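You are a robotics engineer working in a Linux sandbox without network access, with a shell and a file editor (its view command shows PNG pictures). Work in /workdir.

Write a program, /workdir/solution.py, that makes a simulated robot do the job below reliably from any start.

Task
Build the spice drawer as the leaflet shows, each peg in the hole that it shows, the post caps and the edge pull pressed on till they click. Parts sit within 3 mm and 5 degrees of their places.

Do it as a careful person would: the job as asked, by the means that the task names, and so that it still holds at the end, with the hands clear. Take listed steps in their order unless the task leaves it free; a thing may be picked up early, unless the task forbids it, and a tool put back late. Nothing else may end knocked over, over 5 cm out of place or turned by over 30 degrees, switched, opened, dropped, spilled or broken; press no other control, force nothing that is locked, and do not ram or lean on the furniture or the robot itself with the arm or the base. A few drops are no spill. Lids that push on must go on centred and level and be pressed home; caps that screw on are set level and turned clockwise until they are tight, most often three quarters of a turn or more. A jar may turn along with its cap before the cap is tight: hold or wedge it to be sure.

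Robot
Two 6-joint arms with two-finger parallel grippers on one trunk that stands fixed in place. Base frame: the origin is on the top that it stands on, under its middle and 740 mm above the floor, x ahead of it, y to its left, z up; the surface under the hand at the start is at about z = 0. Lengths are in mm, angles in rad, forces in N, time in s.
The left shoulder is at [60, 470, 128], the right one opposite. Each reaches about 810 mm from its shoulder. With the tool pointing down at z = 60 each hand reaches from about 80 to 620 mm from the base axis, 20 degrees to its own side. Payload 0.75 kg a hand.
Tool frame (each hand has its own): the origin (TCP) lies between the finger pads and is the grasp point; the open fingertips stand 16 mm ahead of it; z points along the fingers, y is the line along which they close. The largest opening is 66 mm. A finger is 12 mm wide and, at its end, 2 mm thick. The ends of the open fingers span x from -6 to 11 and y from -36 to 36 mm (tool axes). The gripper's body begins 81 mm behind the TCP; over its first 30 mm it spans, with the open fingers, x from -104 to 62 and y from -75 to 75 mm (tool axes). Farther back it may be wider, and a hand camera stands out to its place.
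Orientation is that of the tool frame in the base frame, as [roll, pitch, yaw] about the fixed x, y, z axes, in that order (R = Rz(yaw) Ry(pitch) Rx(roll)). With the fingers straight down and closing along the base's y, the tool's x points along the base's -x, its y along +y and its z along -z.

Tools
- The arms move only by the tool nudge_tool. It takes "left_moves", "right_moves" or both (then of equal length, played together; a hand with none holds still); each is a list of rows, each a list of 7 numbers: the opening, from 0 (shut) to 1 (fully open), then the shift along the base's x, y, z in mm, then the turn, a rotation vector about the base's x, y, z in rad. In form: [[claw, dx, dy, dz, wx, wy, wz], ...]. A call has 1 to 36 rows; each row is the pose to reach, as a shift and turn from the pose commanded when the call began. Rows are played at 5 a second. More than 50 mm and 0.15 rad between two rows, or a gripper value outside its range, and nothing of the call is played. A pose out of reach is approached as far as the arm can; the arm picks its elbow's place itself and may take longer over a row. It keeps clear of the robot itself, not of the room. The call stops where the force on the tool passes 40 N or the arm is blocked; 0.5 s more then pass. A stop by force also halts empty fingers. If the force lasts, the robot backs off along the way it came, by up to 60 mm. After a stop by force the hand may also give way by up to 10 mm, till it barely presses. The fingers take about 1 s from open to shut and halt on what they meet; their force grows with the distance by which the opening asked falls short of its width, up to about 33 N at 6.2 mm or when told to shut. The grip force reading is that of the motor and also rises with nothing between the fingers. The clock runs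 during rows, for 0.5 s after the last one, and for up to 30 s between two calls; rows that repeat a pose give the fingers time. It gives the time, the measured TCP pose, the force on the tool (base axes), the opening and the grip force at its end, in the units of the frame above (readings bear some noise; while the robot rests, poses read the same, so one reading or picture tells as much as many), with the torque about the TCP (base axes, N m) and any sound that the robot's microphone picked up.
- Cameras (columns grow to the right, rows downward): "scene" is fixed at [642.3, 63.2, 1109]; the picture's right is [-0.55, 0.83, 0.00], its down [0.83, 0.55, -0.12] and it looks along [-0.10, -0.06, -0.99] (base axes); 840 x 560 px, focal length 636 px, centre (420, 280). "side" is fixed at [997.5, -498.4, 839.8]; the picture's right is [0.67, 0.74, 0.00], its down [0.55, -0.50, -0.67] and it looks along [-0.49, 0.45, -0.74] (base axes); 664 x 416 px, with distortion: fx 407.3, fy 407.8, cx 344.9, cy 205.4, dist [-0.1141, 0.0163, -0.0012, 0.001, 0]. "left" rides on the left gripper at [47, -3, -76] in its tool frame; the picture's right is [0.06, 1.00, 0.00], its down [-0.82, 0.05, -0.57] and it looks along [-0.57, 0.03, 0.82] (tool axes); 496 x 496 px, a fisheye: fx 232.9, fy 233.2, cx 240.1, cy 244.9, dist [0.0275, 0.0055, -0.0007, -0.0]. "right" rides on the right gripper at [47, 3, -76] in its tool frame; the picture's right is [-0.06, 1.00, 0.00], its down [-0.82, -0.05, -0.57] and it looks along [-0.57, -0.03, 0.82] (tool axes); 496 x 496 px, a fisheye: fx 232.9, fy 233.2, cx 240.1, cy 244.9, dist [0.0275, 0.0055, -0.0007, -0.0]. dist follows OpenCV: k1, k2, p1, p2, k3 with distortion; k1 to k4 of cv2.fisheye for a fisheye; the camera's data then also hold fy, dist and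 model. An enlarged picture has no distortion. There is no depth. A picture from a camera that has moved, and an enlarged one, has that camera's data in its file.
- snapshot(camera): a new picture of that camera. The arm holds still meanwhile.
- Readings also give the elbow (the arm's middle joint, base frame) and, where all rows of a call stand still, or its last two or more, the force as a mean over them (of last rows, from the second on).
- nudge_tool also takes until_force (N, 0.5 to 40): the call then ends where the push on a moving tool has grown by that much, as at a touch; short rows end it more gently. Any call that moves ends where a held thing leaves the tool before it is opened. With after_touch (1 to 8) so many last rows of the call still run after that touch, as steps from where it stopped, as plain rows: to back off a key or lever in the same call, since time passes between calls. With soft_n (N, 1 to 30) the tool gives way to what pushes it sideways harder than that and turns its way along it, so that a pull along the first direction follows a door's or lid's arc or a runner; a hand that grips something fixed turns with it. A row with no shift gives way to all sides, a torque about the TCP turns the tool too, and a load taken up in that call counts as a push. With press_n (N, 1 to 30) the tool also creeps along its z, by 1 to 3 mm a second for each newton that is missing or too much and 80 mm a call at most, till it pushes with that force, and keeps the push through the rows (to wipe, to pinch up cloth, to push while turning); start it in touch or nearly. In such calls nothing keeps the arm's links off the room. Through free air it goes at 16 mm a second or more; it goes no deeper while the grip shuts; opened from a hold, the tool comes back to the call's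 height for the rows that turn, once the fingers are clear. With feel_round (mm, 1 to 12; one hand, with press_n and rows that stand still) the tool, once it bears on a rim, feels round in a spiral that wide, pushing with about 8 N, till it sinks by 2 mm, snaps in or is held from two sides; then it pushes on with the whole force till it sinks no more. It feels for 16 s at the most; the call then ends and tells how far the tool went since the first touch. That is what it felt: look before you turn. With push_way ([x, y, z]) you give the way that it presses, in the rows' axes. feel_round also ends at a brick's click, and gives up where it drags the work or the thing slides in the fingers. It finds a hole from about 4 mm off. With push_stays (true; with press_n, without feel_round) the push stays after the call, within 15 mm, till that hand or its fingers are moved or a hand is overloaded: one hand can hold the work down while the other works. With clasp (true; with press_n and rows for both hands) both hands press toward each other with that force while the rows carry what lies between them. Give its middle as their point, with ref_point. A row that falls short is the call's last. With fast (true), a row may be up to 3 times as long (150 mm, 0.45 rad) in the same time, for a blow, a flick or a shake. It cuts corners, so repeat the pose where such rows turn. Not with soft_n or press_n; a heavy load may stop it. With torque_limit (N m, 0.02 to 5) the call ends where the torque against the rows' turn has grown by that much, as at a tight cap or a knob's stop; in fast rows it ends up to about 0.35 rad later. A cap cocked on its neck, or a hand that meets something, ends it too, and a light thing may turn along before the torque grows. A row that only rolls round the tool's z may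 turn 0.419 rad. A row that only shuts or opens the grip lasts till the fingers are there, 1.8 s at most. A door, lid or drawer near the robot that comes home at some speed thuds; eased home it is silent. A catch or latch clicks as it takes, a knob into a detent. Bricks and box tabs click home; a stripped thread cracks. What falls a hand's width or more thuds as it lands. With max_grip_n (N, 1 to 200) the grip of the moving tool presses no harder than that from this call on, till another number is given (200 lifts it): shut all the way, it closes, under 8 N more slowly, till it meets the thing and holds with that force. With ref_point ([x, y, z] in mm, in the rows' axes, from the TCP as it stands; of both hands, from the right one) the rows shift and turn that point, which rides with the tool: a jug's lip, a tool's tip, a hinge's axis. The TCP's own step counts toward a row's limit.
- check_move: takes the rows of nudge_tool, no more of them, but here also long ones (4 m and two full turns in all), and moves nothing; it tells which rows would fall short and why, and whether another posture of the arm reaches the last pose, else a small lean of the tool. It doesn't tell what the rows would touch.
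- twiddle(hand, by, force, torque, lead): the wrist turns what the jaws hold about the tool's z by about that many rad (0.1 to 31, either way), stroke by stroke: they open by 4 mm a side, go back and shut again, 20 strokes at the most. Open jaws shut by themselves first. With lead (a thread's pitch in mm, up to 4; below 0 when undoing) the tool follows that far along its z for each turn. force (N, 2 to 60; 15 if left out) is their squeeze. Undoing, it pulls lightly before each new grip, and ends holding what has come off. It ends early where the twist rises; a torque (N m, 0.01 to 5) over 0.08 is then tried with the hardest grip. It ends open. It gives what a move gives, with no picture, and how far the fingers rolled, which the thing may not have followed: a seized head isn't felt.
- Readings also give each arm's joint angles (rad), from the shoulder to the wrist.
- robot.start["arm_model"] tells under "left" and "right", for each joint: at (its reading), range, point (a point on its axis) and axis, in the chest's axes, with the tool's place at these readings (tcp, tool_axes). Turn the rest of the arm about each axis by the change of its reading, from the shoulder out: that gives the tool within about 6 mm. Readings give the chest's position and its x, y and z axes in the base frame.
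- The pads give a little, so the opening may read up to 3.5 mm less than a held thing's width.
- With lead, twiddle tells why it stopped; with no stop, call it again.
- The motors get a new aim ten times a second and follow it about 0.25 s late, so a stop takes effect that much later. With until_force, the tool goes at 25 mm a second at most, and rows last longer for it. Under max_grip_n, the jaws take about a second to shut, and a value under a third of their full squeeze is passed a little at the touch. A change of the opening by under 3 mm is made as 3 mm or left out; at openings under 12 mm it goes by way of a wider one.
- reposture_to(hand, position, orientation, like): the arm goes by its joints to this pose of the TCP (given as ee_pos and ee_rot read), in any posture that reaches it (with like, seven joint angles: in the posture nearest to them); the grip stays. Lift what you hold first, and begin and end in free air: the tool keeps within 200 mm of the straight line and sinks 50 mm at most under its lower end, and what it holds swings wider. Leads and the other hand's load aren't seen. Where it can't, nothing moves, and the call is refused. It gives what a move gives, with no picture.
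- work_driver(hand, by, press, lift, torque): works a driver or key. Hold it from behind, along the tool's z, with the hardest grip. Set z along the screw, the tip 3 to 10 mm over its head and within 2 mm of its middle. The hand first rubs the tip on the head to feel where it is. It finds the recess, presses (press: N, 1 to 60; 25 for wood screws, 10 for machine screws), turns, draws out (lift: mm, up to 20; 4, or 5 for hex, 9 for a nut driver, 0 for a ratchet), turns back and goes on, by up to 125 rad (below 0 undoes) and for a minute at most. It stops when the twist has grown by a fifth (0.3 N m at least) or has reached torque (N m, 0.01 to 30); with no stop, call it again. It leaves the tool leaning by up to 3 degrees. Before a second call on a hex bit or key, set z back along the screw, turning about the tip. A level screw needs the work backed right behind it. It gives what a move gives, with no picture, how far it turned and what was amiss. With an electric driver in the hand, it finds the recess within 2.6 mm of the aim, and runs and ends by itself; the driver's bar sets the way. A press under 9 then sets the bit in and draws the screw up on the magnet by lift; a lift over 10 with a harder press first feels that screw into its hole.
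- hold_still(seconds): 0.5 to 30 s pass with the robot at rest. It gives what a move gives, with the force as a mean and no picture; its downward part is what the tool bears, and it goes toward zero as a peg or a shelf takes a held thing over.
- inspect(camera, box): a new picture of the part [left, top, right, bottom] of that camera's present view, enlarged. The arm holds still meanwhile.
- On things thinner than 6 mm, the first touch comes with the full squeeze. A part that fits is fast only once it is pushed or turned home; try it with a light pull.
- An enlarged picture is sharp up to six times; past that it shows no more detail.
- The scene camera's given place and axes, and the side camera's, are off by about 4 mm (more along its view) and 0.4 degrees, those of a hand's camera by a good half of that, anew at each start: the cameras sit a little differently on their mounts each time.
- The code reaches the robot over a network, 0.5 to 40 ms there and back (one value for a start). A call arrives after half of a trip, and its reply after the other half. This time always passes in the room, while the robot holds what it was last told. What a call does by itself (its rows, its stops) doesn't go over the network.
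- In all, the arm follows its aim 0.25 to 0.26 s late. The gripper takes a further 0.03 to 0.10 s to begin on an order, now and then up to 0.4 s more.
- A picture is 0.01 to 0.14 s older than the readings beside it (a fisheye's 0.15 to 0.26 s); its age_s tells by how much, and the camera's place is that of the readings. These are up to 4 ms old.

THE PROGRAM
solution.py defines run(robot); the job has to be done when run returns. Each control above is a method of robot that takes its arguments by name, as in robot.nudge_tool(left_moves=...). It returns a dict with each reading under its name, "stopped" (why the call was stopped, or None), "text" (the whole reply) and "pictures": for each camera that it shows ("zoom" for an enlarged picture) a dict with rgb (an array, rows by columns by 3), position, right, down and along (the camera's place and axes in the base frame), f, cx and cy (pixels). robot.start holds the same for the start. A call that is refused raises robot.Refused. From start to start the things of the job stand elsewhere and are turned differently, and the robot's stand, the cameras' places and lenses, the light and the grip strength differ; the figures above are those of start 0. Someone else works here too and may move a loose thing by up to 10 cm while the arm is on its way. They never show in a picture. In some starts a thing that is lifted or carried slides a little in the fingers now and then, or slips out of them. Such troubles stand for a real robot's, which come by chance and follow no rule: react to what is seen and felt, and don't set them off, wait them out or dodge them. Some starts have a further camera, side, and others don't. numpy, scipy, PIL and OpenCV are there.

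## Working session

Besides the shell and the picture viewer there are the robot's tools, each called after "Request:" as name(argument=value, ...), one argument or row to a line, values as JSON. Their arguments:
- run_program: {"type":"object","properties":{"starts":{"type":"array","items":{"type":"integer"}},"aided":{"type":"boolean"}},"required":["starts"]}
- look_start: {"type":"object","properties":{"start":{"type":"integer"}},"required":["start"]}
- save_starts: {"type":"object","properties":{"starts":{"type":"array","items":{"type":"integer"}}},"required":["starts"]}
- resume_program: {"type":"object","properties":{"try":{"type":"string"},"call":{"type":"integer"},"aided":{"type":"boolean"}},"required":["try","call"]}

Start 0 reads:
time: 0.0
left_ee_pos: [324.9, 264.4, 252.0]
left_ee_rot: [3.129, -0.014, 3.14]
left_wrist_force: [0.5, 1.0, -0.3]
left_torque: [-0.02, 0.01, 0.03]
left_width: 66.0
left_grasp_force: 0.0
left_joint angles: [0.66, -0.066, 0.0, 1.567, 0.0, 1.658, 0.658]
left_elbow: [90.9, 446.0, 431.1]
right_ee_pos: [348.3, -48.0, 214.6]
right_ee_rot: [-3.122, -0.014, -3.135]
right_wrist_force: [-0.4, -0.1, 0.3]
right_torque: [0.01, -0.03, 0.0]
right_width: 66.0
right_grasp_force: 0.0
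right_joint angles: [0.97, 0.641, 0.0, 0.654, 0.002, 1.869, 0.963]
right_elbow: [188.0, -283.0, 332.9]
chest position: [0.0, -0.0, 128.0]
chest axes: [[1.0, -0.0002, 0.0], [0.0002, 1.0, 0.0], [0.0, 0.0, 1.0]]
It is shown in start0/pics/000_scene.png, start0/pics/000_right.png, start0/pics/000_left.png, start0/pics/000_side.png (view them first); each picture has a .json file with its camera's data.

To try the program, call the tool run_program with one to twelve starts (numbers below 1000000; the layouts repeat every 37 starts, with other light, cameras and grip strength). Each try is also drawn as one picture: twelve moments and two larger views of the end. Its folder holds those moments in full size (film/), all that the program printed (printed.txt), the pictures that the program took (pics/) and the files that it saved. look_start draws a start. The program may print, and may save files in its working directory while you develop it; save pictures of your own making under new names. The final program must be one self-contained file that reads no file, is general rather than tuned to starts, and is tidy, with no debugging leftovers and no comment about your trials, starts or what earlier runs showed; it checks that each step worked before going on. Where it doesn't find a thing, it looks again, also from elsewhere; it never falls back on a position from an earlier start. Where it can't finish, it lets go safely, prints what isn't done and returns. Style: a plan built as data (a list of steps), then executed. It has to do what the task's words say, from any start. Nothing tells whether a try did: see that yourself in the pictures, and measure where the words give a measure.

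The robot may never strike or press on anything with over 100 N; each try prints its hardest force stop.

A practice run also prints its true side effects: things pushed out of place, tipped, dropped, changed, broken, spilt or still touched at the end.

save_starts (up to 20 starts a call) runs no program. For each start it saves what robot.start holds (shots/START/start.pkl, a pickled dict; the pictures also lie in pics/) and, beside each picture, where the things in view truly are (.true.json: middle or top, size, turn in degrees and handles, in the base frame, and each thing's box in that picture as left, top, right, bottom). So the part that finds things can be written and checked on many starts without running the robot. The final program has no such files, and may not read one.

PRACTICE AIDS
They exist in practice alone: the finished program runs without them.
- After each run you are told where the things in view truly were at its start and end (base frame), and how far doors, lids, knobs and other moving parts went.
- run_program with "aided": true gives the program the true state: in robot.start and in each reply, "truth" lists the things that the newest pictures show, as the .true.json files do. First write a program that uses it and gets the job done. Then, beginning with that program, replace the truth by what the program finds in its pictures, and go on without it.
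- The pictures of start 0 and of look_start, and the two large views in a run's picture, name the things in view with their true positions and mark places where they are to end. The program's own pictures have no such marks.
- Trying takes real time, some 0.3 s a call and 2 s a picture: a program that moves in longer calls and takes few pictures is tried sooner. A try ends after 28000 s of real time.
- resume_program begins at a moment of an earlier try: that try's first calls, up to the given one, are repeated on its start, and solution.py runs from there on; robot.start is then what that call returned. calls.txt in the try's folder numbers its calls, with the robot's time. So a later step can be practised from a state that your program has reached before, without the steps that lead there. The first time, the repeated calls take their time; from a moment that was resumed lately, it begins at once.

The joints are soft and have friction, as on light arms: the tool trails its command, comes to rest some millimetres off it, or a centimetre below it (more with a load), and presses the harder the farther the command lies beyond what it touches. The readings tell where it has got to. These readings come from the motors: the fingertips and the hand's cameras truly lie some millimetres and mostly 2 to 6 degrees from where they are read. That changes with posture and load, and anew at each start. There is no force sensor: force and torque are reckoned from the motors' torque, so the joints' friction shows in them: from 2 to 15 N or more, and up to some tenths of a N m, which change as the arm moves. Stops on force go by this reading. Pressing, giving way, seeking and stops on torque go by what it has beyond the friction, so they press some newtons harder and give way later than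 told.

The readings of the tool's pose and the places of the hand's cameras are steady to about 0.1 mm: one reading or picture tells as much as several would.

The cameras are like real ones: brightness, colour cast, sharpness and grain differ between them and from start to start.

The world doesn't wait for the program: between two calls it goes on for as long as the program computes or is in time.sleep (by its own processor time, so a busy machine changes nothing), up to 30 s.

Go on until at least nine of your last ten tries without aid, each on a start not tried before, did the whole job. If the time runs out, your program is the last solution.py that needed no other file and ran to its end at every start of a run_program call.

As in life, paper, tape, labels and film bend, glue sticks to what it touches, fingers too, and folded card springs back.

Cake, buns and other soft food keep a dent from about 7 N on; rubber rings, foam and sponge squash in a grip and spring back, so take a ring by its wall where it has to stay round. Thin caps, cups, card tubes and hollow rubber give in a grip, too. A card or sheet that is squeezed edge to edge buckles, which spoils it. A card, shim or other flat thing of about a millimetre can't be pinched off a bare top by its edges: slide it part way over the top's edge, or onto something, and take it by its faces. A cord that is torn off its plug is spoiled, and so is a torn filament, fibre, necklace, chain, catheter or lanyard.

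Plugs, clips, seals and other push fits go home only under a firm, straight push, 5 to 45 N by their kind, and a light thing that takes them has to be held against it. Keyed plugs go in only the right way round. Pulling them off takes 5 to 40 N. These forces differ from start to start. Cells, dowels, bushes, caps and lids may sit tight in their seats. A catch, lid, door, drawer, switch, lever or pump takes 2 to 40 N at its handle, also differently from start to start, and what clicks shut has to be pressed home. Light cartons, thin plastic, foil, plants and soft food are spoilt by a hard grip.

```bash
cd /workdir; ls -laR . | head -50; cat start0/pics/*.json; nproc; free -g; python3 -c "import cv2, scipy, numpy; print(cv2.__version__, scipy.__version__, numpy.__version__)"; pip list 2>/dev/null
```

```text
.:
total 16
drwxr-xr-x  4 agent agent 4096 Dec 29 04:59 .
drwxr-xr-x 22 root  root  4096 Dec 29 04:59 ..
drwxr-xr-x  2 agent agent 4096 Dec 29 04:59 pics
drwxr-xr-x  3 agent agent 4096 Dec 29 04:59 start0

./pics:
total 8
drwxr-xr-x 2 agent agent 4096 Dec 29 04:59 .
drwxr-xr-x 4 agent agent 4096 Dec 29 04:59 ..

./start0:
total 12
drwxr-xr-x 3 agent agent 4096 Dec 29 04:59 .
drwxr-xr-x 4 agent agent 4096 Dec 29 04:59 ..
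drwxr-xr-x 2 agent agent 4096 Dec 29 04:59 pics

./start0/pics:
total 1796
drwxr-xr-x 2 agent agent   4096 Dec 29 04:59 .
drwxr-xr-x 3 agent agent   4096 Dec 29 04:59 ..
-rw-r--r-- 1 agent agent    268 Jan  1  1970 000_left.json
-rw-r--r-- 1 agent agent 337619 Jan  1  1970 000_left.png
-rw-r--r-- 1 agent agent    270 Jan  1  1970 000_right.json
-rw-r--r-- 1 agent agent 367588 Jan  1  1970 000_right.png
-rw-r--r-- 1 agent agent    194 Jan  1  1970 000_scene.json
-rw-r--r-- 1 agent agent 643540 Jan  1  1970 000_scene.png
-rw-r--r-- 1 agent agent    272 Jan  1  1970 000_side.json
-rw-r--r-- 1 agent agent 456448 Jan  1  1970 000_side.png
{"position": [279.4, 260.7, 328.1], "right": [-0.0574, 0.9983, 0.012], "down": [0.8253, 0.0407, 0.5633], "along": [0.5618, 0.0422, -0.8262], "f": 232.9, "cx": 240.1, "cy": 244.9, "fy": 233.2, "dist": [0.0275, 0.0055, -0.0007, -0.0], "model": "fisheye", "age_s": 0.247}{"position": [302.4, -44.3, 290.8], "right": [0.053, 0.9984, -0.0197], "down": [0.8256, -0.0327, 0.5632], "along": [0.5617, -0.0461, -0.8261], "f": 232.9, "cx": 240.1, "cy": 244.9, "fy": 233.2, "dist": [0.0275, 0.0055, -0.0007, -0.0], "model": "fisheye", "age_s": 0.204}{"position": [642.3, 63.2, 1109.0], "right": [-0.5521, 0.8337, 0.0], "down": [0.8281, 0.5484, -0.116], "along": [-0.0967, -0.0641, -0.9932], "f": 636.3, "cx": 420.0, "cy": 280.0, "age_s": 0.089}{"position": [997.5, -498.4, 839.8], "right": [0.6747, 0.7381, 0.0], "down": [0.5476, -0.5006, -0.6704], "along": [-0.4949, 0.4523, -0.742], "f": 407.3, "cx": 344.9, "cy": 205.4, "fy": 407.8, "dist": [-0.1141, 0.0163, -0.0012, 0.001, 0], "model": "radial", "age_s": 0.096}2
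               total        used        free      shared  buff/cache   available
Mem:               3           0           3           0           0           3
Swap:              0           0           0
4.12.0 1.16.1 2.3.5
```

View /workdir/start0/pics/000_scene.png

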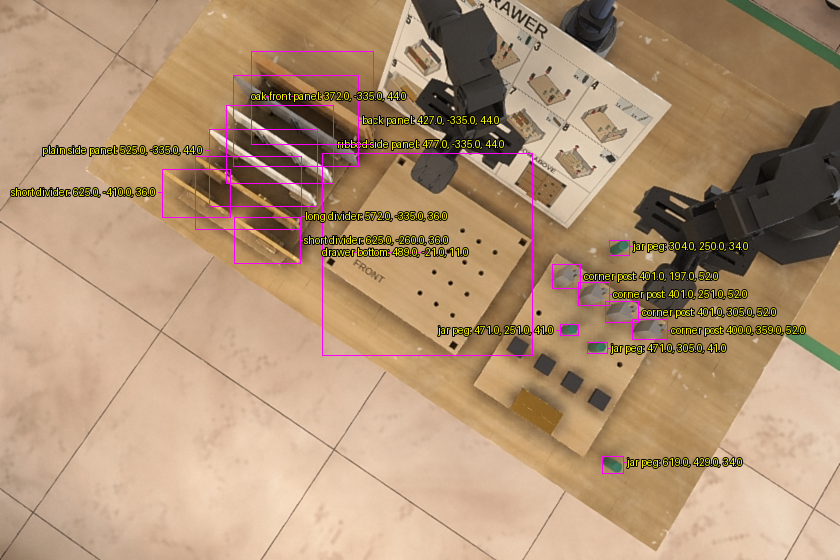

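View /workdir/start0/pics/000_right.png

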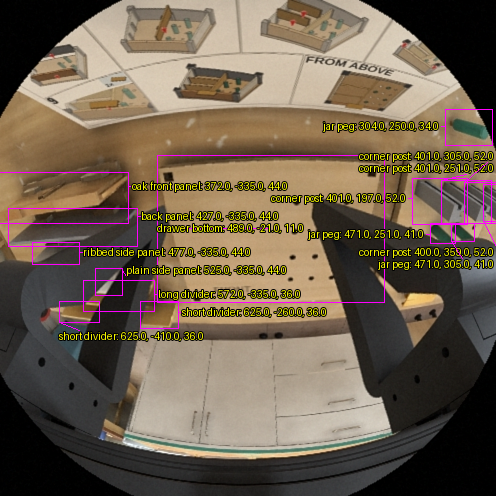

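View /workdir/start0/pics/000_left.png

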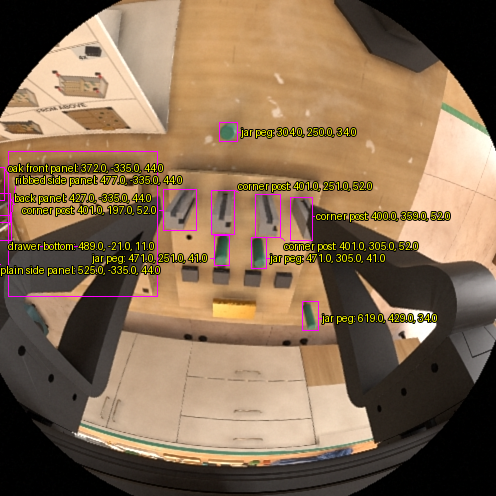

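View /workdir/start0/pics/000_side.png

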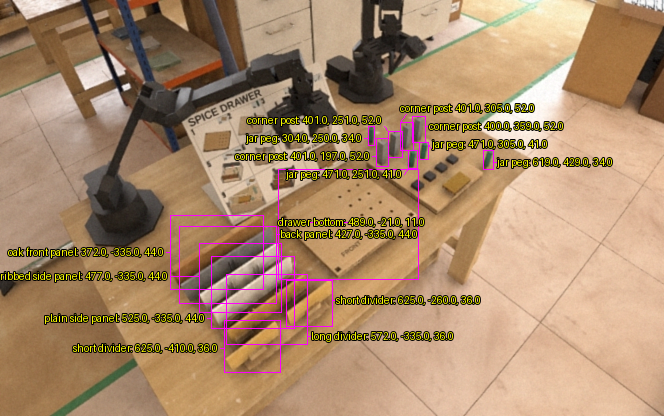

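Request:
save_starts(
  starts=[0,1,2,3,4,5,6,7,8,9,10,11,12,13,14,15,16,17,18,19],
)

```text
shots/0: start.pkl, pics/000_scene.true.json, pics/000_right.true.json, pics/000_left.true.json, pics/000_side.true.json
shots/1: start.pkl, pics/000_scene.true.json, pics/000_right.true.json, pics/000_left.true.json, pics/000_side.true.json
shots/2: start.pkl, pics/000_scene.true.json, pics/000_right.true.json, pics/000_left.true.json, pics/000_side.true.json
shots/3: start.pkl, pics/000_scene.true.json, pics/000_right.true.json, pics/000_left.true.json, pics/000_side.true.json
shots/4: start.pkl, pics/000_scene.true.json, pics/000_right.true.json, pics/000_left.true.json, pics/000_side.true.json
shots/5: start.pkl, pics/000_scene.true.json, pics/000_right.true.json, pics/000_left.true.json, pics/000_side.true.json
shots/6: start.pkl, pics/000_scene.true.json, pics/000_right.true.json, pics/000_left.true.json, pics/000_side.true.json
shots/7: start.pkl, pics/000_scene.true.json, pics/000_right.true.json, pics/000_left.true.json, pics/000_side.true.json
shots/8: start.pkl, pics/000_scene.true.json, pics/000_right.true.json, pics/000_left.true.json, pics/000_side.true.json
shots/9: start.pkl, pics/000_scene.true.json, pics/000_right.true.json, pics/000_left.true.json, pics/000_side.true.json
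shots/10: start.pkl, pics/000_scene.true.json, pics/000_right.true.json, pics/000_left.true.json, pics/000_side.true.json
shots/11: start.pkl, pics/000_scene.true.json, pics/000_right.true.json, pics/000_left.true.json, pics/000_side.true.json
shots/12: start.pkl, pics/000_scene.true.json, pics/000_right.true.json, pics/000_left.true.json, pics/000_side.true.json
shots/13: start.pkl, pics/000_scene.true.json, pics/000_right.true.json, pics/000_left.true.json, pics/000_side.true.json
shots/14: start.pkl, pics/000_scene.true.json, pics/000_right.true.json, pics/000_left.true.json, pics/000_side.true.json
shots/15: start.pkl, pics/000_scene.true.json, pics/000_right.true.json, pics/000_left.true.json, pics/000_side.true.json
shots/16: start.pkl, pics/000_scene.true.json, pics/000_right.true.json, pics/000_left.true.json, pics/000_side.true.json
shots/17: start.pkl, pics/000_scene.true.json, pics/000_right.true.json, pics/000_left.true.json, pics/000_side.true.json
shots/18: start.pkl, pics/000_scene.true.json, pics/000_right.true.json, pics/000_left.true.json, pics/000_side.true.json
shots/19: start.pkl, pics/000_scene.true.json, pics/000_right.true.json, pics/000_left.true.json, pics/000_side.true.json
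```

```bash
cd /workdir; ls shots shots/0 shots/0/pics; cat shots/0/pics/*scene.true.json
```

```text
shots:
0
1
10
11
12
13
14
15
16
17
18
19
2
3
4
5
6
7
8
9

shots/0:
pics
start.pkl

shots/0/pics:
000_left.json
000_left.png
000_left.true.json
000_right.json
000_right.png
000_right.true.json
000_scene.json
000_scene.png
000_scene.true.json
000_side.json
000_side.png
000_side.true.json
{"time_s": 0.0, "things": [{"name": "drawer bottom", "centre": [489.0, -21.0, 11.0], "size": [280.0, 240.0, 22.0], "yaw": 89.0, "tilt": 0, "foot_top_z": [0.0, 22.0], "box": [322, 153, 532, 355]}, {"name": "corner post", "centre": [401.0, 197.0, 52.0], "size": [22.0, 22.0, 94.0], "yaw": 91.0, "tilt": 0, "foot_top_z": [5.0, 99.0], "box": [552, 264, 580, 288]}, {"name": "corner post", "centre": [401.0, 251.0, 52.0], "size": [22.0, 22.0, 94.0], "yaw": 91.0, "tilt": 0, "foot_top_z": [5.0, 99.0], "box": [578, 282, 609, 305]}, {"name": "corner post", "centre": [401.0, 305.0, 52.0], "size": [22.0, 22.0, 94.0], "yaw": 91.0, "tilt": 0, "foot_top_z": [5.0, 99.0], "box": [605, 301, 638, 322]}, {"name": "corner post", "centre": [400.0, 359.0, 52.0], "size": [22.0, 22.0, 94.0], "yaw": 91.0, "tilt": 0, "foot_top_z": [5.0, 99.0], "box": [632, 319, 667, 339]}, {"name": "jar peg", "centre": [304.0, 250.0, 34.0], "size": [18.0, 18.0, 67.0], "yaw": 107.0, "tilt": 0, "foot_top_z": [0.0, 67.0], "box": [609, 240, 629, 255]}, {"name": "jar peg", "centre": [471.0, 251.0, 41.0], "size": [18.0, 18.0, 67.0], "yaw": 90.0, "tilt": 0, "foot_top_z": [7.0, 74.0], "box": [560, 324, 578, 335]}, {"name": "jar peg", "centre": [471.0, 305.0, 41.0], "size": [18.0, 18.0, 67.0], "yaw": 90.0, "tilt": 0, "foot_top_z": [7.0, 74.0], "box": [587, 342, 607, 353]}, {"name": "jar peg", "centre": [619.0, 429.0, 34.0], "size": [18.0, 18.0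, 67.0], "yaw": -92.0, "tilt": 0, "foot_top_z": [0.0, 67.0], "box": [602, 456, 623, 473]}, {"name": "short divider", "centre": [625.0, -410.0, 36.0], "size": [121.0, 6.0, 54.0], "yaw": 90.0, "tilt": 0, "foot_top_z": [9.0, 63.0], "box": [162, 169, 230, 217]}, {"name": "short divider", "centre": [625.0, -260.0, 36.0], "size": [121.0, 6.0, 54.0], "yaw": 90.0, "tilt": 0, "foot_top_z": [9.0, 63.0], "box": [234, 217, 300, 263]}, {"name": "long divider", "centre": [572.0, -335.0, 36.0], "size": [204.0, 11.0, 54.0], "yaw": 90.0, "tilt": 0, "foot_top_z": [9.0, 63.0], "box": [195, 156, 301, 229]}, {"name": "plain side panel", "centre": [525.0, -335.0, 44.0], "size": [205.0, 6.0, 70.0], "yaw": 90.0, "tilt": 0, "foot_top_z": [9.0, 79.0], "box": [209, 129, 317, 206]}, {"name": "ribbed side panel", "centre": [477.0, -335.0, 44.0], "size": [205.0, 11.0, 70.0], "yaw": 90.0, "tilt": 0, "foot_top_z": [9.0, 79.0], "box": [226, 105, 333, 183]}, {"name": "back panel", "centre": [427.0, -335.0, 44.0], "size": [245.0, 11.0, 70.0], "yaw": 90.0, "tilt": 0, "foot_top_z": [9.0, 79.0], "box": [233, 75, 358, 166]}, {"name": "oak front panel", "centre": [372.0, -335.0, 44.0], "size": [245.0, 21.0, 70.0], "yaw": 90.0, "tilt": 0, "foot_top_z": [9.0, 79.0], "box": [251, 51, 373, 144]}]}
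```

```bash
cd /workdir; cat > /tmp/a.py <<'E'
import pickle, json, numpy as np
s=pickle.load(open('shots/0/start.pkl','rb'))
for k,v in s.items():
    if k=='pictures':
        for c,p in v.items(): print(c,{kk:(vv if kk!='rgb' else vv.shape) for kk,vv in p.items()})
    else: print(k,v)
for i in range(20):
    t=json.load(open(f'shots/{i}/pics/000_scene.true.json'))
    s=pickle.load(open(f'shots/{i}/start.pkl','rb'))
    print('---',i,list(s['pictures']), s['pictures']['scene']['position'], s['pictures']['scene']['f'], s['pictures']['scene']['rgb'].shape)
    if i<8:
      for th in t['things']: print('   ',th['name'],th['centre'],th['size'],th['yaw'],th['tilt'])
E
python3 /tmp/a.py
```

```text
stopped None
text time: 0.0
left_ee_pos: [324.9, 264.4, 252.0]
left_ee_rot: [3.129, -0.014, 3.14]
left_wrist_force: [0.5, 1.0, -0.3]
left_torque: [-0.02, 0.01, 0.03]
left_width: 66.0
left_grasp_force: 0.0
left_joint angles: [0.66, -0.066, 0.0, 1.567, 0.0, 1.658, 0.658]
left_elbow: [90.9, 446.0, 431.1]
right_ee_pos: [348.3, -48.0, 214.6]
right_ee_rot: [-3.122, -0.014, -3.135]
right_wrist_force: [-0.4, -0.1, 0.3]
right_torque: [0.01, -0.03, 0.0]
right_width: 66.0
right_grasp_force: 0.0
right_joint angles: [0.97, 0.641, 0.0, 0.654, 0.002, 1.869, 0.963]
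right_elbow: [188.0, -283.0, 332.9]
chest position: [0.0, -0.0, 128.0]
chest axes: [[1.0, -0.0002, 0.0], [0.0002, 1.0, 0.0], [0.0, 0.0, 1.0]]
time 0.0
left_ee_pos [324.9, 264.4, 252.0]
left_ee_rot [3.129, -0.014, 3.14]
left_wrist_force [0.5, 1.0, -0.3]
left_torque [-0.02, 0.01, 0.03]
left_width 66.0
left_grasp_force 0.0
left_joint angles [0.66, -0.066, 0.0, 1.567, 0.0, 1.658, 0.658]
left_elbow [90.9, 446.0, 431.1]
right_ee_pos [348.3, -48.0, 214.6]
right_ee_rot [-3.122, -0.014, -3.135]
right_wrist_force [-0.4, -0.1, 0.3]
right_torque [0.01, -0.03, 0.0]
right_width 66.0
right_grasp_force 0.0
right_joint angles [0.97, 0.641, 0.0, 0.654, 0.002, 1.869, 0.963]
right_elbow [188.0, -283.0, 332.9]
chest position [0.0, -0.0, 128.0]
chest axes [[1.0, -0.0002, 0.0], [0.0002, 1.0, 0.0], [0.0, 0.0, 1.0]]
scene {'position': array([ 642.3,   63.2, 1109. ]), 'right': array([-0.5521,  0.8337,  0.    ]), 'down': array([ 0.8281,  0.5484, -0.116 ]), 'along': array([-0.0967, -0.0641, -0.9932]), 'f': 636.3, 'cx': 420.0, 'cy': 280.0, 'age_s': 0.089, 'rgb': (560, 840, 3)}
right {'position': array([302.4, -44.3, 290.8]), 'right': array([ 0.053 ,  0.9984, -0.0197]), 'down': array([ 0.8256, -0.0327,  0.5632]), 'along': array([ 0.5617, -0.0461, -0.8261]), 'f': 232.9, 'cx': 240.1, 'cy': 244.9, 'fy': 233.2, 'dist': array([ 0.0275,  0.0055, -0.0007, -0.    ]), 'model': 'fisheye', 'age_s': 0.204, 'rgb': (496, 496, 3)}
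left {'position': array([279.4, 260.7, 328.1]), 'right': array([-0.0574,  0.9983,  0.012 ]), 'down': array([0.8253, 0.0407, 0.5633]), 'along': array([ 0.5618,  0.0422, -0.8262]), 'f': 232.9, 'cx': 240.1, 'cy': 244.9, 'fy': 233.2, 'dist': array([ 0.0275,  0.0055, -0.0007, -0.    ]), 'model': 'fisheye', 'age_s': 0.247, 'rgb': (496, 496, 3)}
side {'position': array([ 997.5, -498.4,  839.8]), 'right': array([0.6747, 0.7381, 0.    ]), 'down': array([ 0.5476, -0.5006, -0.6704]), 'along': array([-0.4949,  0.4523, -0.742 ]), 'f': 407.3, 'cx': 344.9, 'cy': 205.4, 'fy': 407.8, 'dist': array([-0.1141,  0.0163, -0.0012,  0.001 ,  0.    ]), 'model': 'radial', 'age_s': 0.096, 'rgb': (416, 664, 3)}
arm_model {'left': {'at': [0.66043, -0.06562, 0.0, 1.56783, 0.0, 1.65824, 0.65764], 'range': [[-3.05433, 3.05433], [-1.81514, 1.22173], [0.0, 0.0], [0.03491, 3.10669], [-3.05433, 3.05433], [-1.8326, 2.19911], [-3.05433, 3.05433]], 'point': [[60.0, 470.0, -48.0], [60.0, 470.0, 0.0], [60.0, 470.0, 0.0], [91.4, 445.6, 303.3], [249.0, 323.2, 317.0], [327.8, 262.0, 323.8], [326.2, 263.2, 219.1]], 'axis': [[0.0, 0.0, -1.0], [0.6134, 0.7898, 0.0], [0.0, 0.0, 0.0], [0.6134, 0.7898, 0.0], [-0.7879, 0.612, -0.0685], [0.6134, 0.7898, -0.0001], [0.0149, -0.0115, 0.9998]], 'slides': [False, False, False, False, False, False, False], 'tcp': [324.9, 264.3, 124.1], 'tool_axes': [[-0.9999, 0.0019, 0.0142], [0.0021, 0.9999, 0.0115], [-0.0141, 0.0115, -0.9998]]}, 'right': {'at': [0.9711, 0.64088, 0.0, 0.6552, 0.00209, 1.86942, 0.96342], 'range': [[-3.05433, 3.05433], [-1.81514, 1.22173], [0.0, 0.0], [0.03491, 3.10669], [-3.05433, 3.05433], [-1.8326, 2.19911], [-3.05433, 3.05433]], 'point': [[60.0, -470.0, -48.0], [60.0, -470.0, 0.0], [60.0, -470.0, 0.0], [188.2, -282.5, 204.9], [296.8, -123.6, 259.1], [351.1,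 -44.1, 286.3], [349.6, -46.1, 181.5]], 'axis': [[0.0, 0.0, 1.0], [-0.8255, 0.5644, 0.0], [0.0, 0.0, 0.0], [-0.8255, 0.5644, 0.0], [0.5432, 0.7946, 0.2712], [-0.8258, 0.5639, 0.0019], [-0.0151, -0.0187, -0.9997]], 'slides': [False, False, False, False, False, False, False], 'tcp': [348.2, -47.9, 86.6], 'tool_axes': [[-0.9999, -0.0073, 0.0144], [-0.0075, 0.9998, -0.0186], [-0.0143, -0.0187, -0.9997]]}}
--- 0 ['scene', 'right', 'left', 'side'] [ 642.3   63.2 1109. ] 636.3 (560, 840, 3)
    drawer bottom [489.0, -21.0, 11.0] [280.0, 240.0, 22.0] 89.0 0
    corner post [401.0, 197.0, 52.0] [22.0, 22.0, 94.0] 91.0 0
    corner post [401.0, 251.0, 52.0] [22.0, 22.0, 94.0] 91.0 0
    corner post [401.0, 305.0, 52.0] [22.0, 22.0, 94.0] 91.0 0
    corner post [400.0, 359.0, 52.0] [22.0, 22.0, 94.0] 91.0 0
    jar peg [304.0, 250.0, 34.0] [18.0, 18.0, 67.0] 107.0 0
    jar peg [471.0, 251.0, 41.0] [18.0, 18.0, 67.0] 90.0 0
    jar peg [471.0, 305.0, 41.0] [18.0, 18.0, 67.0] 90.0 0
    jar peg [619.0, 429.0, 34.0] [18.0, 18.0, 67.0] -92.0 0
    short divider [625.0, -410.0, 36.0] [121.0, 6.0, 54.0] 90.0 0
    short divider [625.0, -260.0, 36.0] [121.0, 6.0, 54.0] 90.0 0
    long divider [572.0, -335.0, 36.0] [204.0, 11.0, 54.0] 90.0 0
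    plain side panel [525.0, -335.0, 44.0] [205.0, 6.0, 70.0] 90.0 0
    ribbed side panel [477.0, -335.0, 44.0] [205.0, 11.0, 70.0] 90.0 0
    back panel [427.0, -335.0, 44.0] [245.0, 11.0, 70.0] 90.0 0
    oak front panel [372.0, -335.0, 44.0] [245.0, 21.0, 70.0] 90.0 0
--- 1 ['scene', 'right', 'left', 'side'] [ 809.6  -56.  1139.8] 740.4 (560, 840, 3)
    drawer bottom [512.0, -37.0, 11.0] [280.0, 240.0, 22.0] 93.0 0
    corner post [410.0, 194.0, 52.0] [22.0, 22.0, 94.0] 90.0 0
    corner post [410.0, 248.0, 52.0] [22.0, 22.0, 94.0] 90.0 0
    corner post [410.0, 302.0, 52.0] [22.0, 22.0, 94.0] 90.0 0
    corner post [410.0, 356.0, 52.0] [22.0, 22.0, 94.0] 90.0 0
    jar peg [499.0, 483.0, 34.0] [18.0, 18.0, 67.0] -45.0 0
    jar peg [480.0, 248.0, 41.0] [18.0, 18.0, 67.0] 90.0 0
    jar peg [480.0, 302.0, 41.0] [18.0, 18.0, 67.0] 90.0 0
    jar peg [583.0, 140.0, 34.0] [18.0, 18.0, 67.0] -102.0 0
    short divider [625.0, -410.0, 36.0] [121.0, 6.0, 54.0] 90.0 0
    short divider [625.0, -260.0, 36.0] [121.0, 6.0, 54.0] 90.0 0
    long divider [572.0, -335.0, 36.0] [204.0, 11.0, 54.0] 90.0 0
    plain side panel [525.0, -335.0, 44.0] [205.0, 6.0, 70.0] 90.0 0
    ribbed side panel [478.0, -335.0, 44.0] [205.0, 11.0, 70.0] 90.0 0
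    back panel [428.0, -335.0, 44.0] [245.0, 11.0, 70.0] 90.0 0
    oak front panel [287.0, -360.0, 11.0] [245.0, 21.0, 70.0] -97.0 90
--- 2 ['scene', 'right', 'left', 'side'] [ 851.2 -179.6 1014.4] 610.6 (560, 840, 3)
    drawer bottom [504.0, 0.0, 11.0] [280.0, 240.0, 22.0] 94.0 0
    corner post [410.0, 194.0, 52.0] [22.0, 22.0, 94.0] 90.0 0
    corner post [410.0, 248.0, 52.0] [22.0, 22.0, 94.0] 90.0 0
    corner post [410.0, 302.0, 52.0] [22.0, 22.0, 94.0] 90.0 0
    corner post [410.0, 356.0, 52.0] [22.0, 22.0, 94.0] 90.0 0
    jar peg [666.0, 59.0, 34.0] [18.0, 18.0, 67.0] -40.0 0
    jar peg [480.0, 248.0, 41.0] [18.0, 18.0, 67.0] 90.0 0
    jar peg [480.0, 302.0, 41.0] [18.0, 18.0, 67.0] 90.0 0
    jar peg [258.0, 272.0, 34.0] [18.0, 18.0, 67.0] -9.0 0
    short divider [625.0, -410.0, 36.0] [121.0, 6.0, 54.0] 90.0 0
    short divider [625.0, -260.0, 36.0] [121.0, 6.0, 54.0] 90.0 0
    long divider [572.0, -335.0, 36.0] [204.0, 11.0, 54.0] 90.0 0
    plain side panel [525.0, -335.0, 44.0] [205.0, 6.0, 70.0] 90.0 0
    ribbed side panel [477.0, -335.0, 44.0] [205.0, 11.0, 70.0] 90.0 0
    back panel [427.0, -335.0, 44.0] [245.0, 11.0, 70.0] 90.0 0
    oak front panel [372.0, -335.0, 44.0] [245.0, 21.0, 70.0] 90.0 0
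--- 3 ['scene', 'right', 'left', 'side'] [ 737.9 -322.1 1054.5] 493.1 (560, 840, 3)
    drawer bottom [503.0, 19.0, 11.0] [280.0, 240.0, 22.0] 91.0 0
    corner post [407.0, 249.0, 52.0] [22.0, 22.0, 94.0] 90.0 0
    corner post [407.0, 303.0, 52.0] [22.0, 22.0, 94.0] 90.0 0
    corner post [407.0, 357.0, 52.0] [22.0, 22.0, 94.0] 90.0 0
    corner post [407.0, 411.0, 52.0] [22.0, 22.0, 94.0] 90.0 0
    jar peg [483.0, 205.0, 34.0] [18.0, 18.0, 67.0] 113.0 0
    jar peg [477.0, 303.0, 41.0] [18.0, 18.0, 67.0] 90.0 0
    jar peg [477.0, 357.0, 41.0] [18.0, 18.0, 67.0] 90.0 0
    jar peg [670.0, 172.0, 34.0] [18.0, 18.0, 67.0] 148.0 0
    short divider [625.0, -360.0, 36.0] [121.0, 6.0, 54.0] 90.0 0
    short divider [625.0, -210.0, 36.0] [121.0, 6.0, 54.0] 90.0 0
    long divider [572.0, -285.0, 36.0] [204.0, 11.0, 54.0] 90.0 0
    plain side panel [525.0, -285.0, 44.0] [205.0, 6.0, 70.0] 90.0 0
    ribbed side panel [477.0, -285.0, 44.0] [205.0, 11.0, 70.0] 90.0 0
    back panel [427.0, -285.0, 44.0] [245.0, 11.0, 70.0] 90.0 0
    oak front panel [292.0, -322.0, 11.0] [245.0, 21.0, 70.0] -98.0 90
--- 4 ['scene', 'right', 'left', 'side'] [ 829.1  -81.7 1064.9] 645.8 (560, 840, 3)
    drawer bottom [530.0, -11.0, 11.0] [280.0, 240.0, 22.0] 82.0 0
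    corner post [410.0, 194.0, 52.0] [22.0, 22.0, 94.0] 90.0 0
    corner post [410.0, 248.0, 52.0] [22.0, 22.0, 94.0] 90.0 0
    corner post [410.0, 302.0, 52.0] [22.0, 22.0, 94.0] 90.0 0
    corner post [410.0, 356.0, 52.0] [22.0, 22.0, 94.0] 90.0 0
    jar peg [671.0, 181.0, 34.0] [18.0, 18.0, 67.0] -162.0 0
    jar peg [480.0, 248.0, 41.0] [18.0, 18.0, 67.0] 90.0 0
    jar peg [480.0, 302.0, 41.0] [18.0, 18.0, 67.0] 90.0 0
    jar peg [549.0, 436.0, 34.0] [18.0, 18.0, 67.0] -15.0 0
    short divider [625.0, -410.0, 36.0] [121.0, 6.0, 54.0] 90.0 0
    short divider [625.0, -260.0, 36.0] [121.0, 6.0, 54.0] 90.0 0
    long divider [572.0, -335.0, 36.0] [204.0, 11.0, 54.0] 90.0 0
    plain side panel [525.0, -335.0, 44.0] [205.0, 6.0, 70.0] 90.0 0
    ribbed side panel [477.0, -335.0, 44.0] [205.0, 11.0, 70.0] 90.0 0
    back panel [427.0, -335.0, 44.0] [245.0, 11.0, 70.0] 90.0 0
    oak front panel [289.0, -324.0, 41.0] [245.0, 21.0, 70.0] 161.0 3
--- 5 ['scene', 'right', 'left', 'side'] [ 765.1    7.9 1123.8] 727.5 (560, 840, 3)
    drawer bottom [499.0, -16.0, 11.0] [280.0, 240.0, 22.0] 93.0 0
    corner post [409.0, 199.0, 52.0] [22.0, 22.0, 94.0] 91.0 0
    corner post [408.0, 253.0, 52.0] [22.0, 22.0, 94.0] 91.0 0
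    corner post [408.0, 307.0, 52.0] [22.0, 22.0, 94.0] 91.0 0
    corner post [407.0, 361.0, 52.0] [22.0, 22.0, 94.0] 91.0 0
    jar peg [671.0, -71.0, 34.0] [18.0, 18.0, 67.0] -95.0 0
    jar peg [478.0, 254.0, 41.0] [18.0, 18.0, 67.0] 91.0 0
    jar peg [478.0, 308.0, 41.0] [18.0, 18.0, 67.0] 91.0 0
    jar peg [360.0, 448.0, 34.0] [18.0, 18.0, 67.0] -54.0 0
    short divider [625.0, -410.0, 36.0] [121.0, 6.0, 54.0] 90.0 0
    short divider [625.0, -260.0, 36.0] [121.0, 6.0, 54.0] 90.0 0
    long divider [572.0, -335.0, 36.0] [204.0, 11.0, 54.0] 90.0 0
    plain side panel [525.0, -335.0, 44.0] [205.0, 6.0, 70.0] 90.0 0
    ribbed side panel [477.0, -335.0, 44.0] [205.0, 11.0, 70.0] 90.0 0
    back panel [427.0, -335.0, 44.0] [245.0, 11.0, 70.0] 90.0 0
    oak front panel [372.0, -335.0, 44.0] [245.0, 21.0, 70.0] 90.0 0
--- 6 ['scene', 'right', 'left', 'side'] [ 888.3   32.4 1056.6] 732.8 (560, 840, 3)
    drawer bottom [535.0, -14.0, 11.0] [280.0, 240.0, 22.0] 99.0 0
    corner post [410.0, 194.0, 52.0] [22.0, 22.0, 94.0] 90.0 0
    corner post [410.0, 248.0, 52.0] [22.0, 22.0, 94.0] 90.0 0
    corner post [410.0, 302.0, 52.0] [22.0, 22.0, 94.0] 90.0 0
    corner post [410.0, 356.0, 52.0] [22.0, 22.0, 94.0] 90.0 0
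    jar peg [513.0, 441.0, 34.0] [18.0, 18.0, 67.0] -174.0 0
    jar peg [480.0, 248.0, 41.0] [18.0, 18.0, 67.0] 90.0 0
    jar peg [480.0, 302.0, 41.0] [18.0, 18.0, 67.0] 90.0 0
    jar peg [374.0, 415.0, 34.0] [18.0, 18.0, 67.0] -18.0 0
    short divider [625.0, -410.0, 36.0] [121.0, 6.0, 54.0] 90.0 0
    short divider [625.0, -260.0, 36.0] [121.0, 6.0, 54.0] 90.0 0
    long divider [572.0, -335.0, 36.0] [204.0, 11.0, 54.0] 90.0 0
    plain side panel [525.0, -335.0, 44.0] [205.0, 6.0, 70.0] 90.0 0
    ribbed side panel [477.0, -335.0, 44.0] [205.0, 11.0, 70.0] 90.0 0
    back panel [427.0, -335.0, 44.0] [245.0, 11.0, 70.0] 90.0 0
    oak front panel [372.0, -335.0, 44.0] [245.0, 21.0, 70.0] 90.0 0
--- 7 ['scene', 'right', 'left', 'side'] [ 874.2 -145.7 1095.1] 694.3 (560, 840, 3)
    drawer bottom [520.0, -22.0, 11.0] [280.0, 240.0, 22.0] 91.0 0
    corner post [407.0, 204.0, 52.0] [22.0, 22.0, 94.0] 89.0 0
    corner post [408.0, 258.0, 52.0] [22.0, 22.0, 94.0] 89.0 0
    corner post [409.0, 312.0, 52.0] [22.0, 22.0, 94.0] 89.0 0
    corner post [410.0, 366.0, 52.0] [22.0, 22.0, 94.0] 89.0 0
    jar peg [672.0, -92.0, 34.0] [18.0, 18.0, 67.0] -83.0 0
    jar peg [478.0, 257.0, 41.0] [18.0, 18.0, 67.0] 89.0 0
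    jar peg [479.0, 311.0, 41.0] [18.0, 18.0, 67.0] 89.0 0
    jar peg [333.0, 209.0, 34.0] [18.0, 18.0, 67.0] -22.0 0
    short divider [625.0, -410.0, 36.0] [121.0, 6.0, 54.0] 90.0 0
    short divider [625.0, -260.0, 36.0] [121.0, 6.0, 54.0] 90.0 0
    long divider [572.0, -335.0, 36.0] [204.0, 11.0, 54.0] 90.0 0
    plain side panel [525.0, -335.0, 44.0] [205.0, 6.0, 70.0] 90.0 0
    ribbed side panel [477.0, -335.0, 44.0] [205.0, 11.0, 70.0] 90.0 0
    back panel [427.0, -335.0, 44.0] [245.0, 11.0, 70.0] 90.0 0
    oak front panel [281.0, -405.0, 35.0] [245.0, 21.0, 70.0] -92.0 0
--- 8 ['scene', 'right', 'left', 'side'] [ 744.1  -14.2 1101. ] 699.9 (560, 840, 3)
--- 9 ['scene', 'right', 'left', 'side'] [ 765.2 -185.2 1079.2] 566.0 (560, 840, 3)
--- 10 ['scene', 'right', 'left', 'side'] [ 773.8   12.5 1077.3] 731.3 (560, 840, 3)
--- 11 ['scene', 'right', 'left', 'side'] [ 884.9 -130.8 1327.2] 728.1 (560, 840, 3)
--- 12 ['scene', 'right', 'left', 'side'] [ 868.4  -66.7 1052.1] 742.5 (560, 840, 3)
--- 13 ['scene', 'right', 'left', 'side'] [ 689.8 -140.1 1463. ] 718.2 (560, 840, 3)
--- 14 ['scene', 'right', 'left', 'side'] [ 623.2  -58.3 1089.1] 499.1 (560, 840, 3)
--- 15 ['scene', 'right', 'left', 'side'] [ 845.1 -135.9 1382.6] 769.3 (560, 840, 3)
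--- 16 ['scene', 'right', 'left', 'side'] [ 895.    20.6 1015.8] 701.3 (560, 840, 3)
--- 17 ['scene', 'right', 'left', 'side'] [ 745.7   80.2 1113.8] 719.2 (560, 840, 3)
--- 18 ['scene', 'right', 'left', 'side'] [ 817.9  -98.8 1070.6] 693.6 (560, 840, 3)
--- 19 ['scene', 'right', 'left', 'side'] [ 654.5 -135.8 1086.4] 508.4 (560, 840, 3)
```

View /workdir/shots/0/pics/000_scene.png

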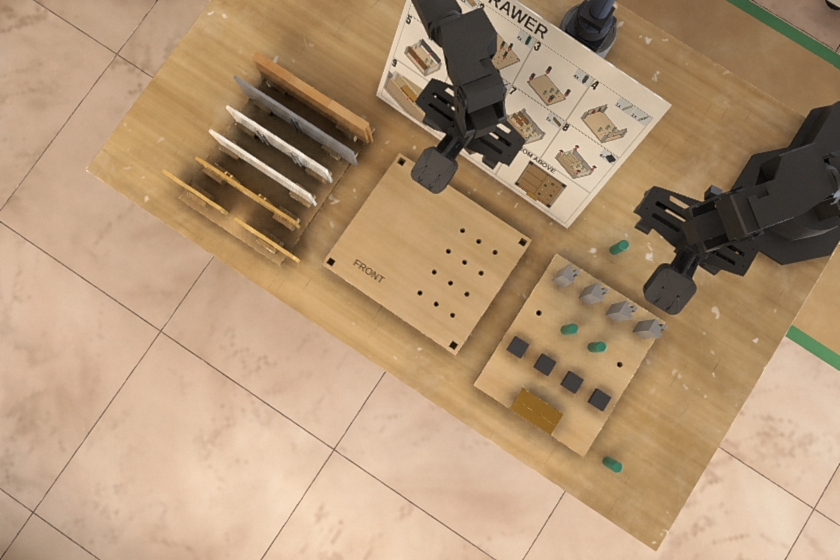

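Request:
save_starts(
  starts=[20,21,22,23,24,25,26,27,28,29,30,31,32,33,34,35,36],
)

```text
shots/20: start.pkl, pics/000_scene.true.json, pics/000_right.true.json, pics/000_left.true.json, pics/000_side.true.json
shots/21: start.pkl, pics/000_scene.true.json, pics/000_right.true.json, pics/000_left.true.json, pics/000_side.true.json
shots/22: start.pkl, pics/000_scene.true.json, pics/000_right.true.json, pics/000_left.true.json, pics/000_side.true.json
shots/23: start.pkl, pics/000_scene.true.json, pics/000_right.true.json, pics/000_left.true.json, pics/000_side.true.json
shots/24: start.pkl, pics/000_scene.true.json, pics/000_right.true.json, pics/000_left.true.json, pics/000_side.true.json
shots/25: start.pkl, pics/000_scene.true.json, pics/000_right.true.json, pics/000_left.true.json, pics/000_side.true.json
shots/26: start.pkl, pics/000_scene.true.json, pics/000_right.true.json, pics/000_left.true.json, pics/000_side.true.json
shots/27: start.pkl, pics/000_scene.true.json, pics/000_right.true.json, pics/000_left.true.json, pics/000_side.true.json
shots/28: start.pkl, pics/000_scene.true.json, pics/000_right.true.json, pics/000_left.true.json, pics/000_side.true.json
shots/29: start.pkl, pics/000_scene.true.json, pics/000_right.true.json, pics/000_left.true.json, pics/000_side.true.json
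shots/30: start.pkl, pics/000_scene.true.json, pics/000_right.true.json, pics/000_left.true.json, pics/000_side.true.json
shots/31: start.pkl, pics/000_scene.true.json, pics/000_right.true.json, pics/000_left.true.json, pics/000_side.true.json
shots/32: start.pkl, pics/000_scene.true.json, pics/000_right.true.json, pics/000_left.true.json, pics/000_side.true.json
shots/33: start.pkl, pics/000_scene.true.json, pics/000_right.true.json, pics/000_left.true.json, pics/000_side.true.json
shots/34: start.pkl, pics/000_scene.true.json, pics/000_right.true.json, pics/000_left.true.json, pics/000_side.true.json
shots/35: start.pkl, pics/000_scene.true.json, pics/000_right.true.json, pics/000_left.true.json, pics/000_side.true.json
shots/36: start.pkl, pics/000_scene.true.json, pics/000_right.true.json, pics/000_left.true.json, pics/000_side.true.json
```

```bash
cd /workdir; mkdir -p v; cat > /tmp/m.py <<'E'
import cv2, numpy as np
for k in range(0,36,6):
    ims=[]
    for i in range(k,k+6):
        im=cv2.imread(f'shots/{i}/pics/000_scene.png'); cv2.putText(im,str(i),(10,30),0,1,(0,0,255),2); ims.append(im)
    cv2.imwrite(f'v/m{k}.jpg',np.vstack([np.hstack(ims[j:j+2]) for j in (0,2,4)]),[1,92])
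E
python3 /tmp/m.py
```

```text
(no output)
```

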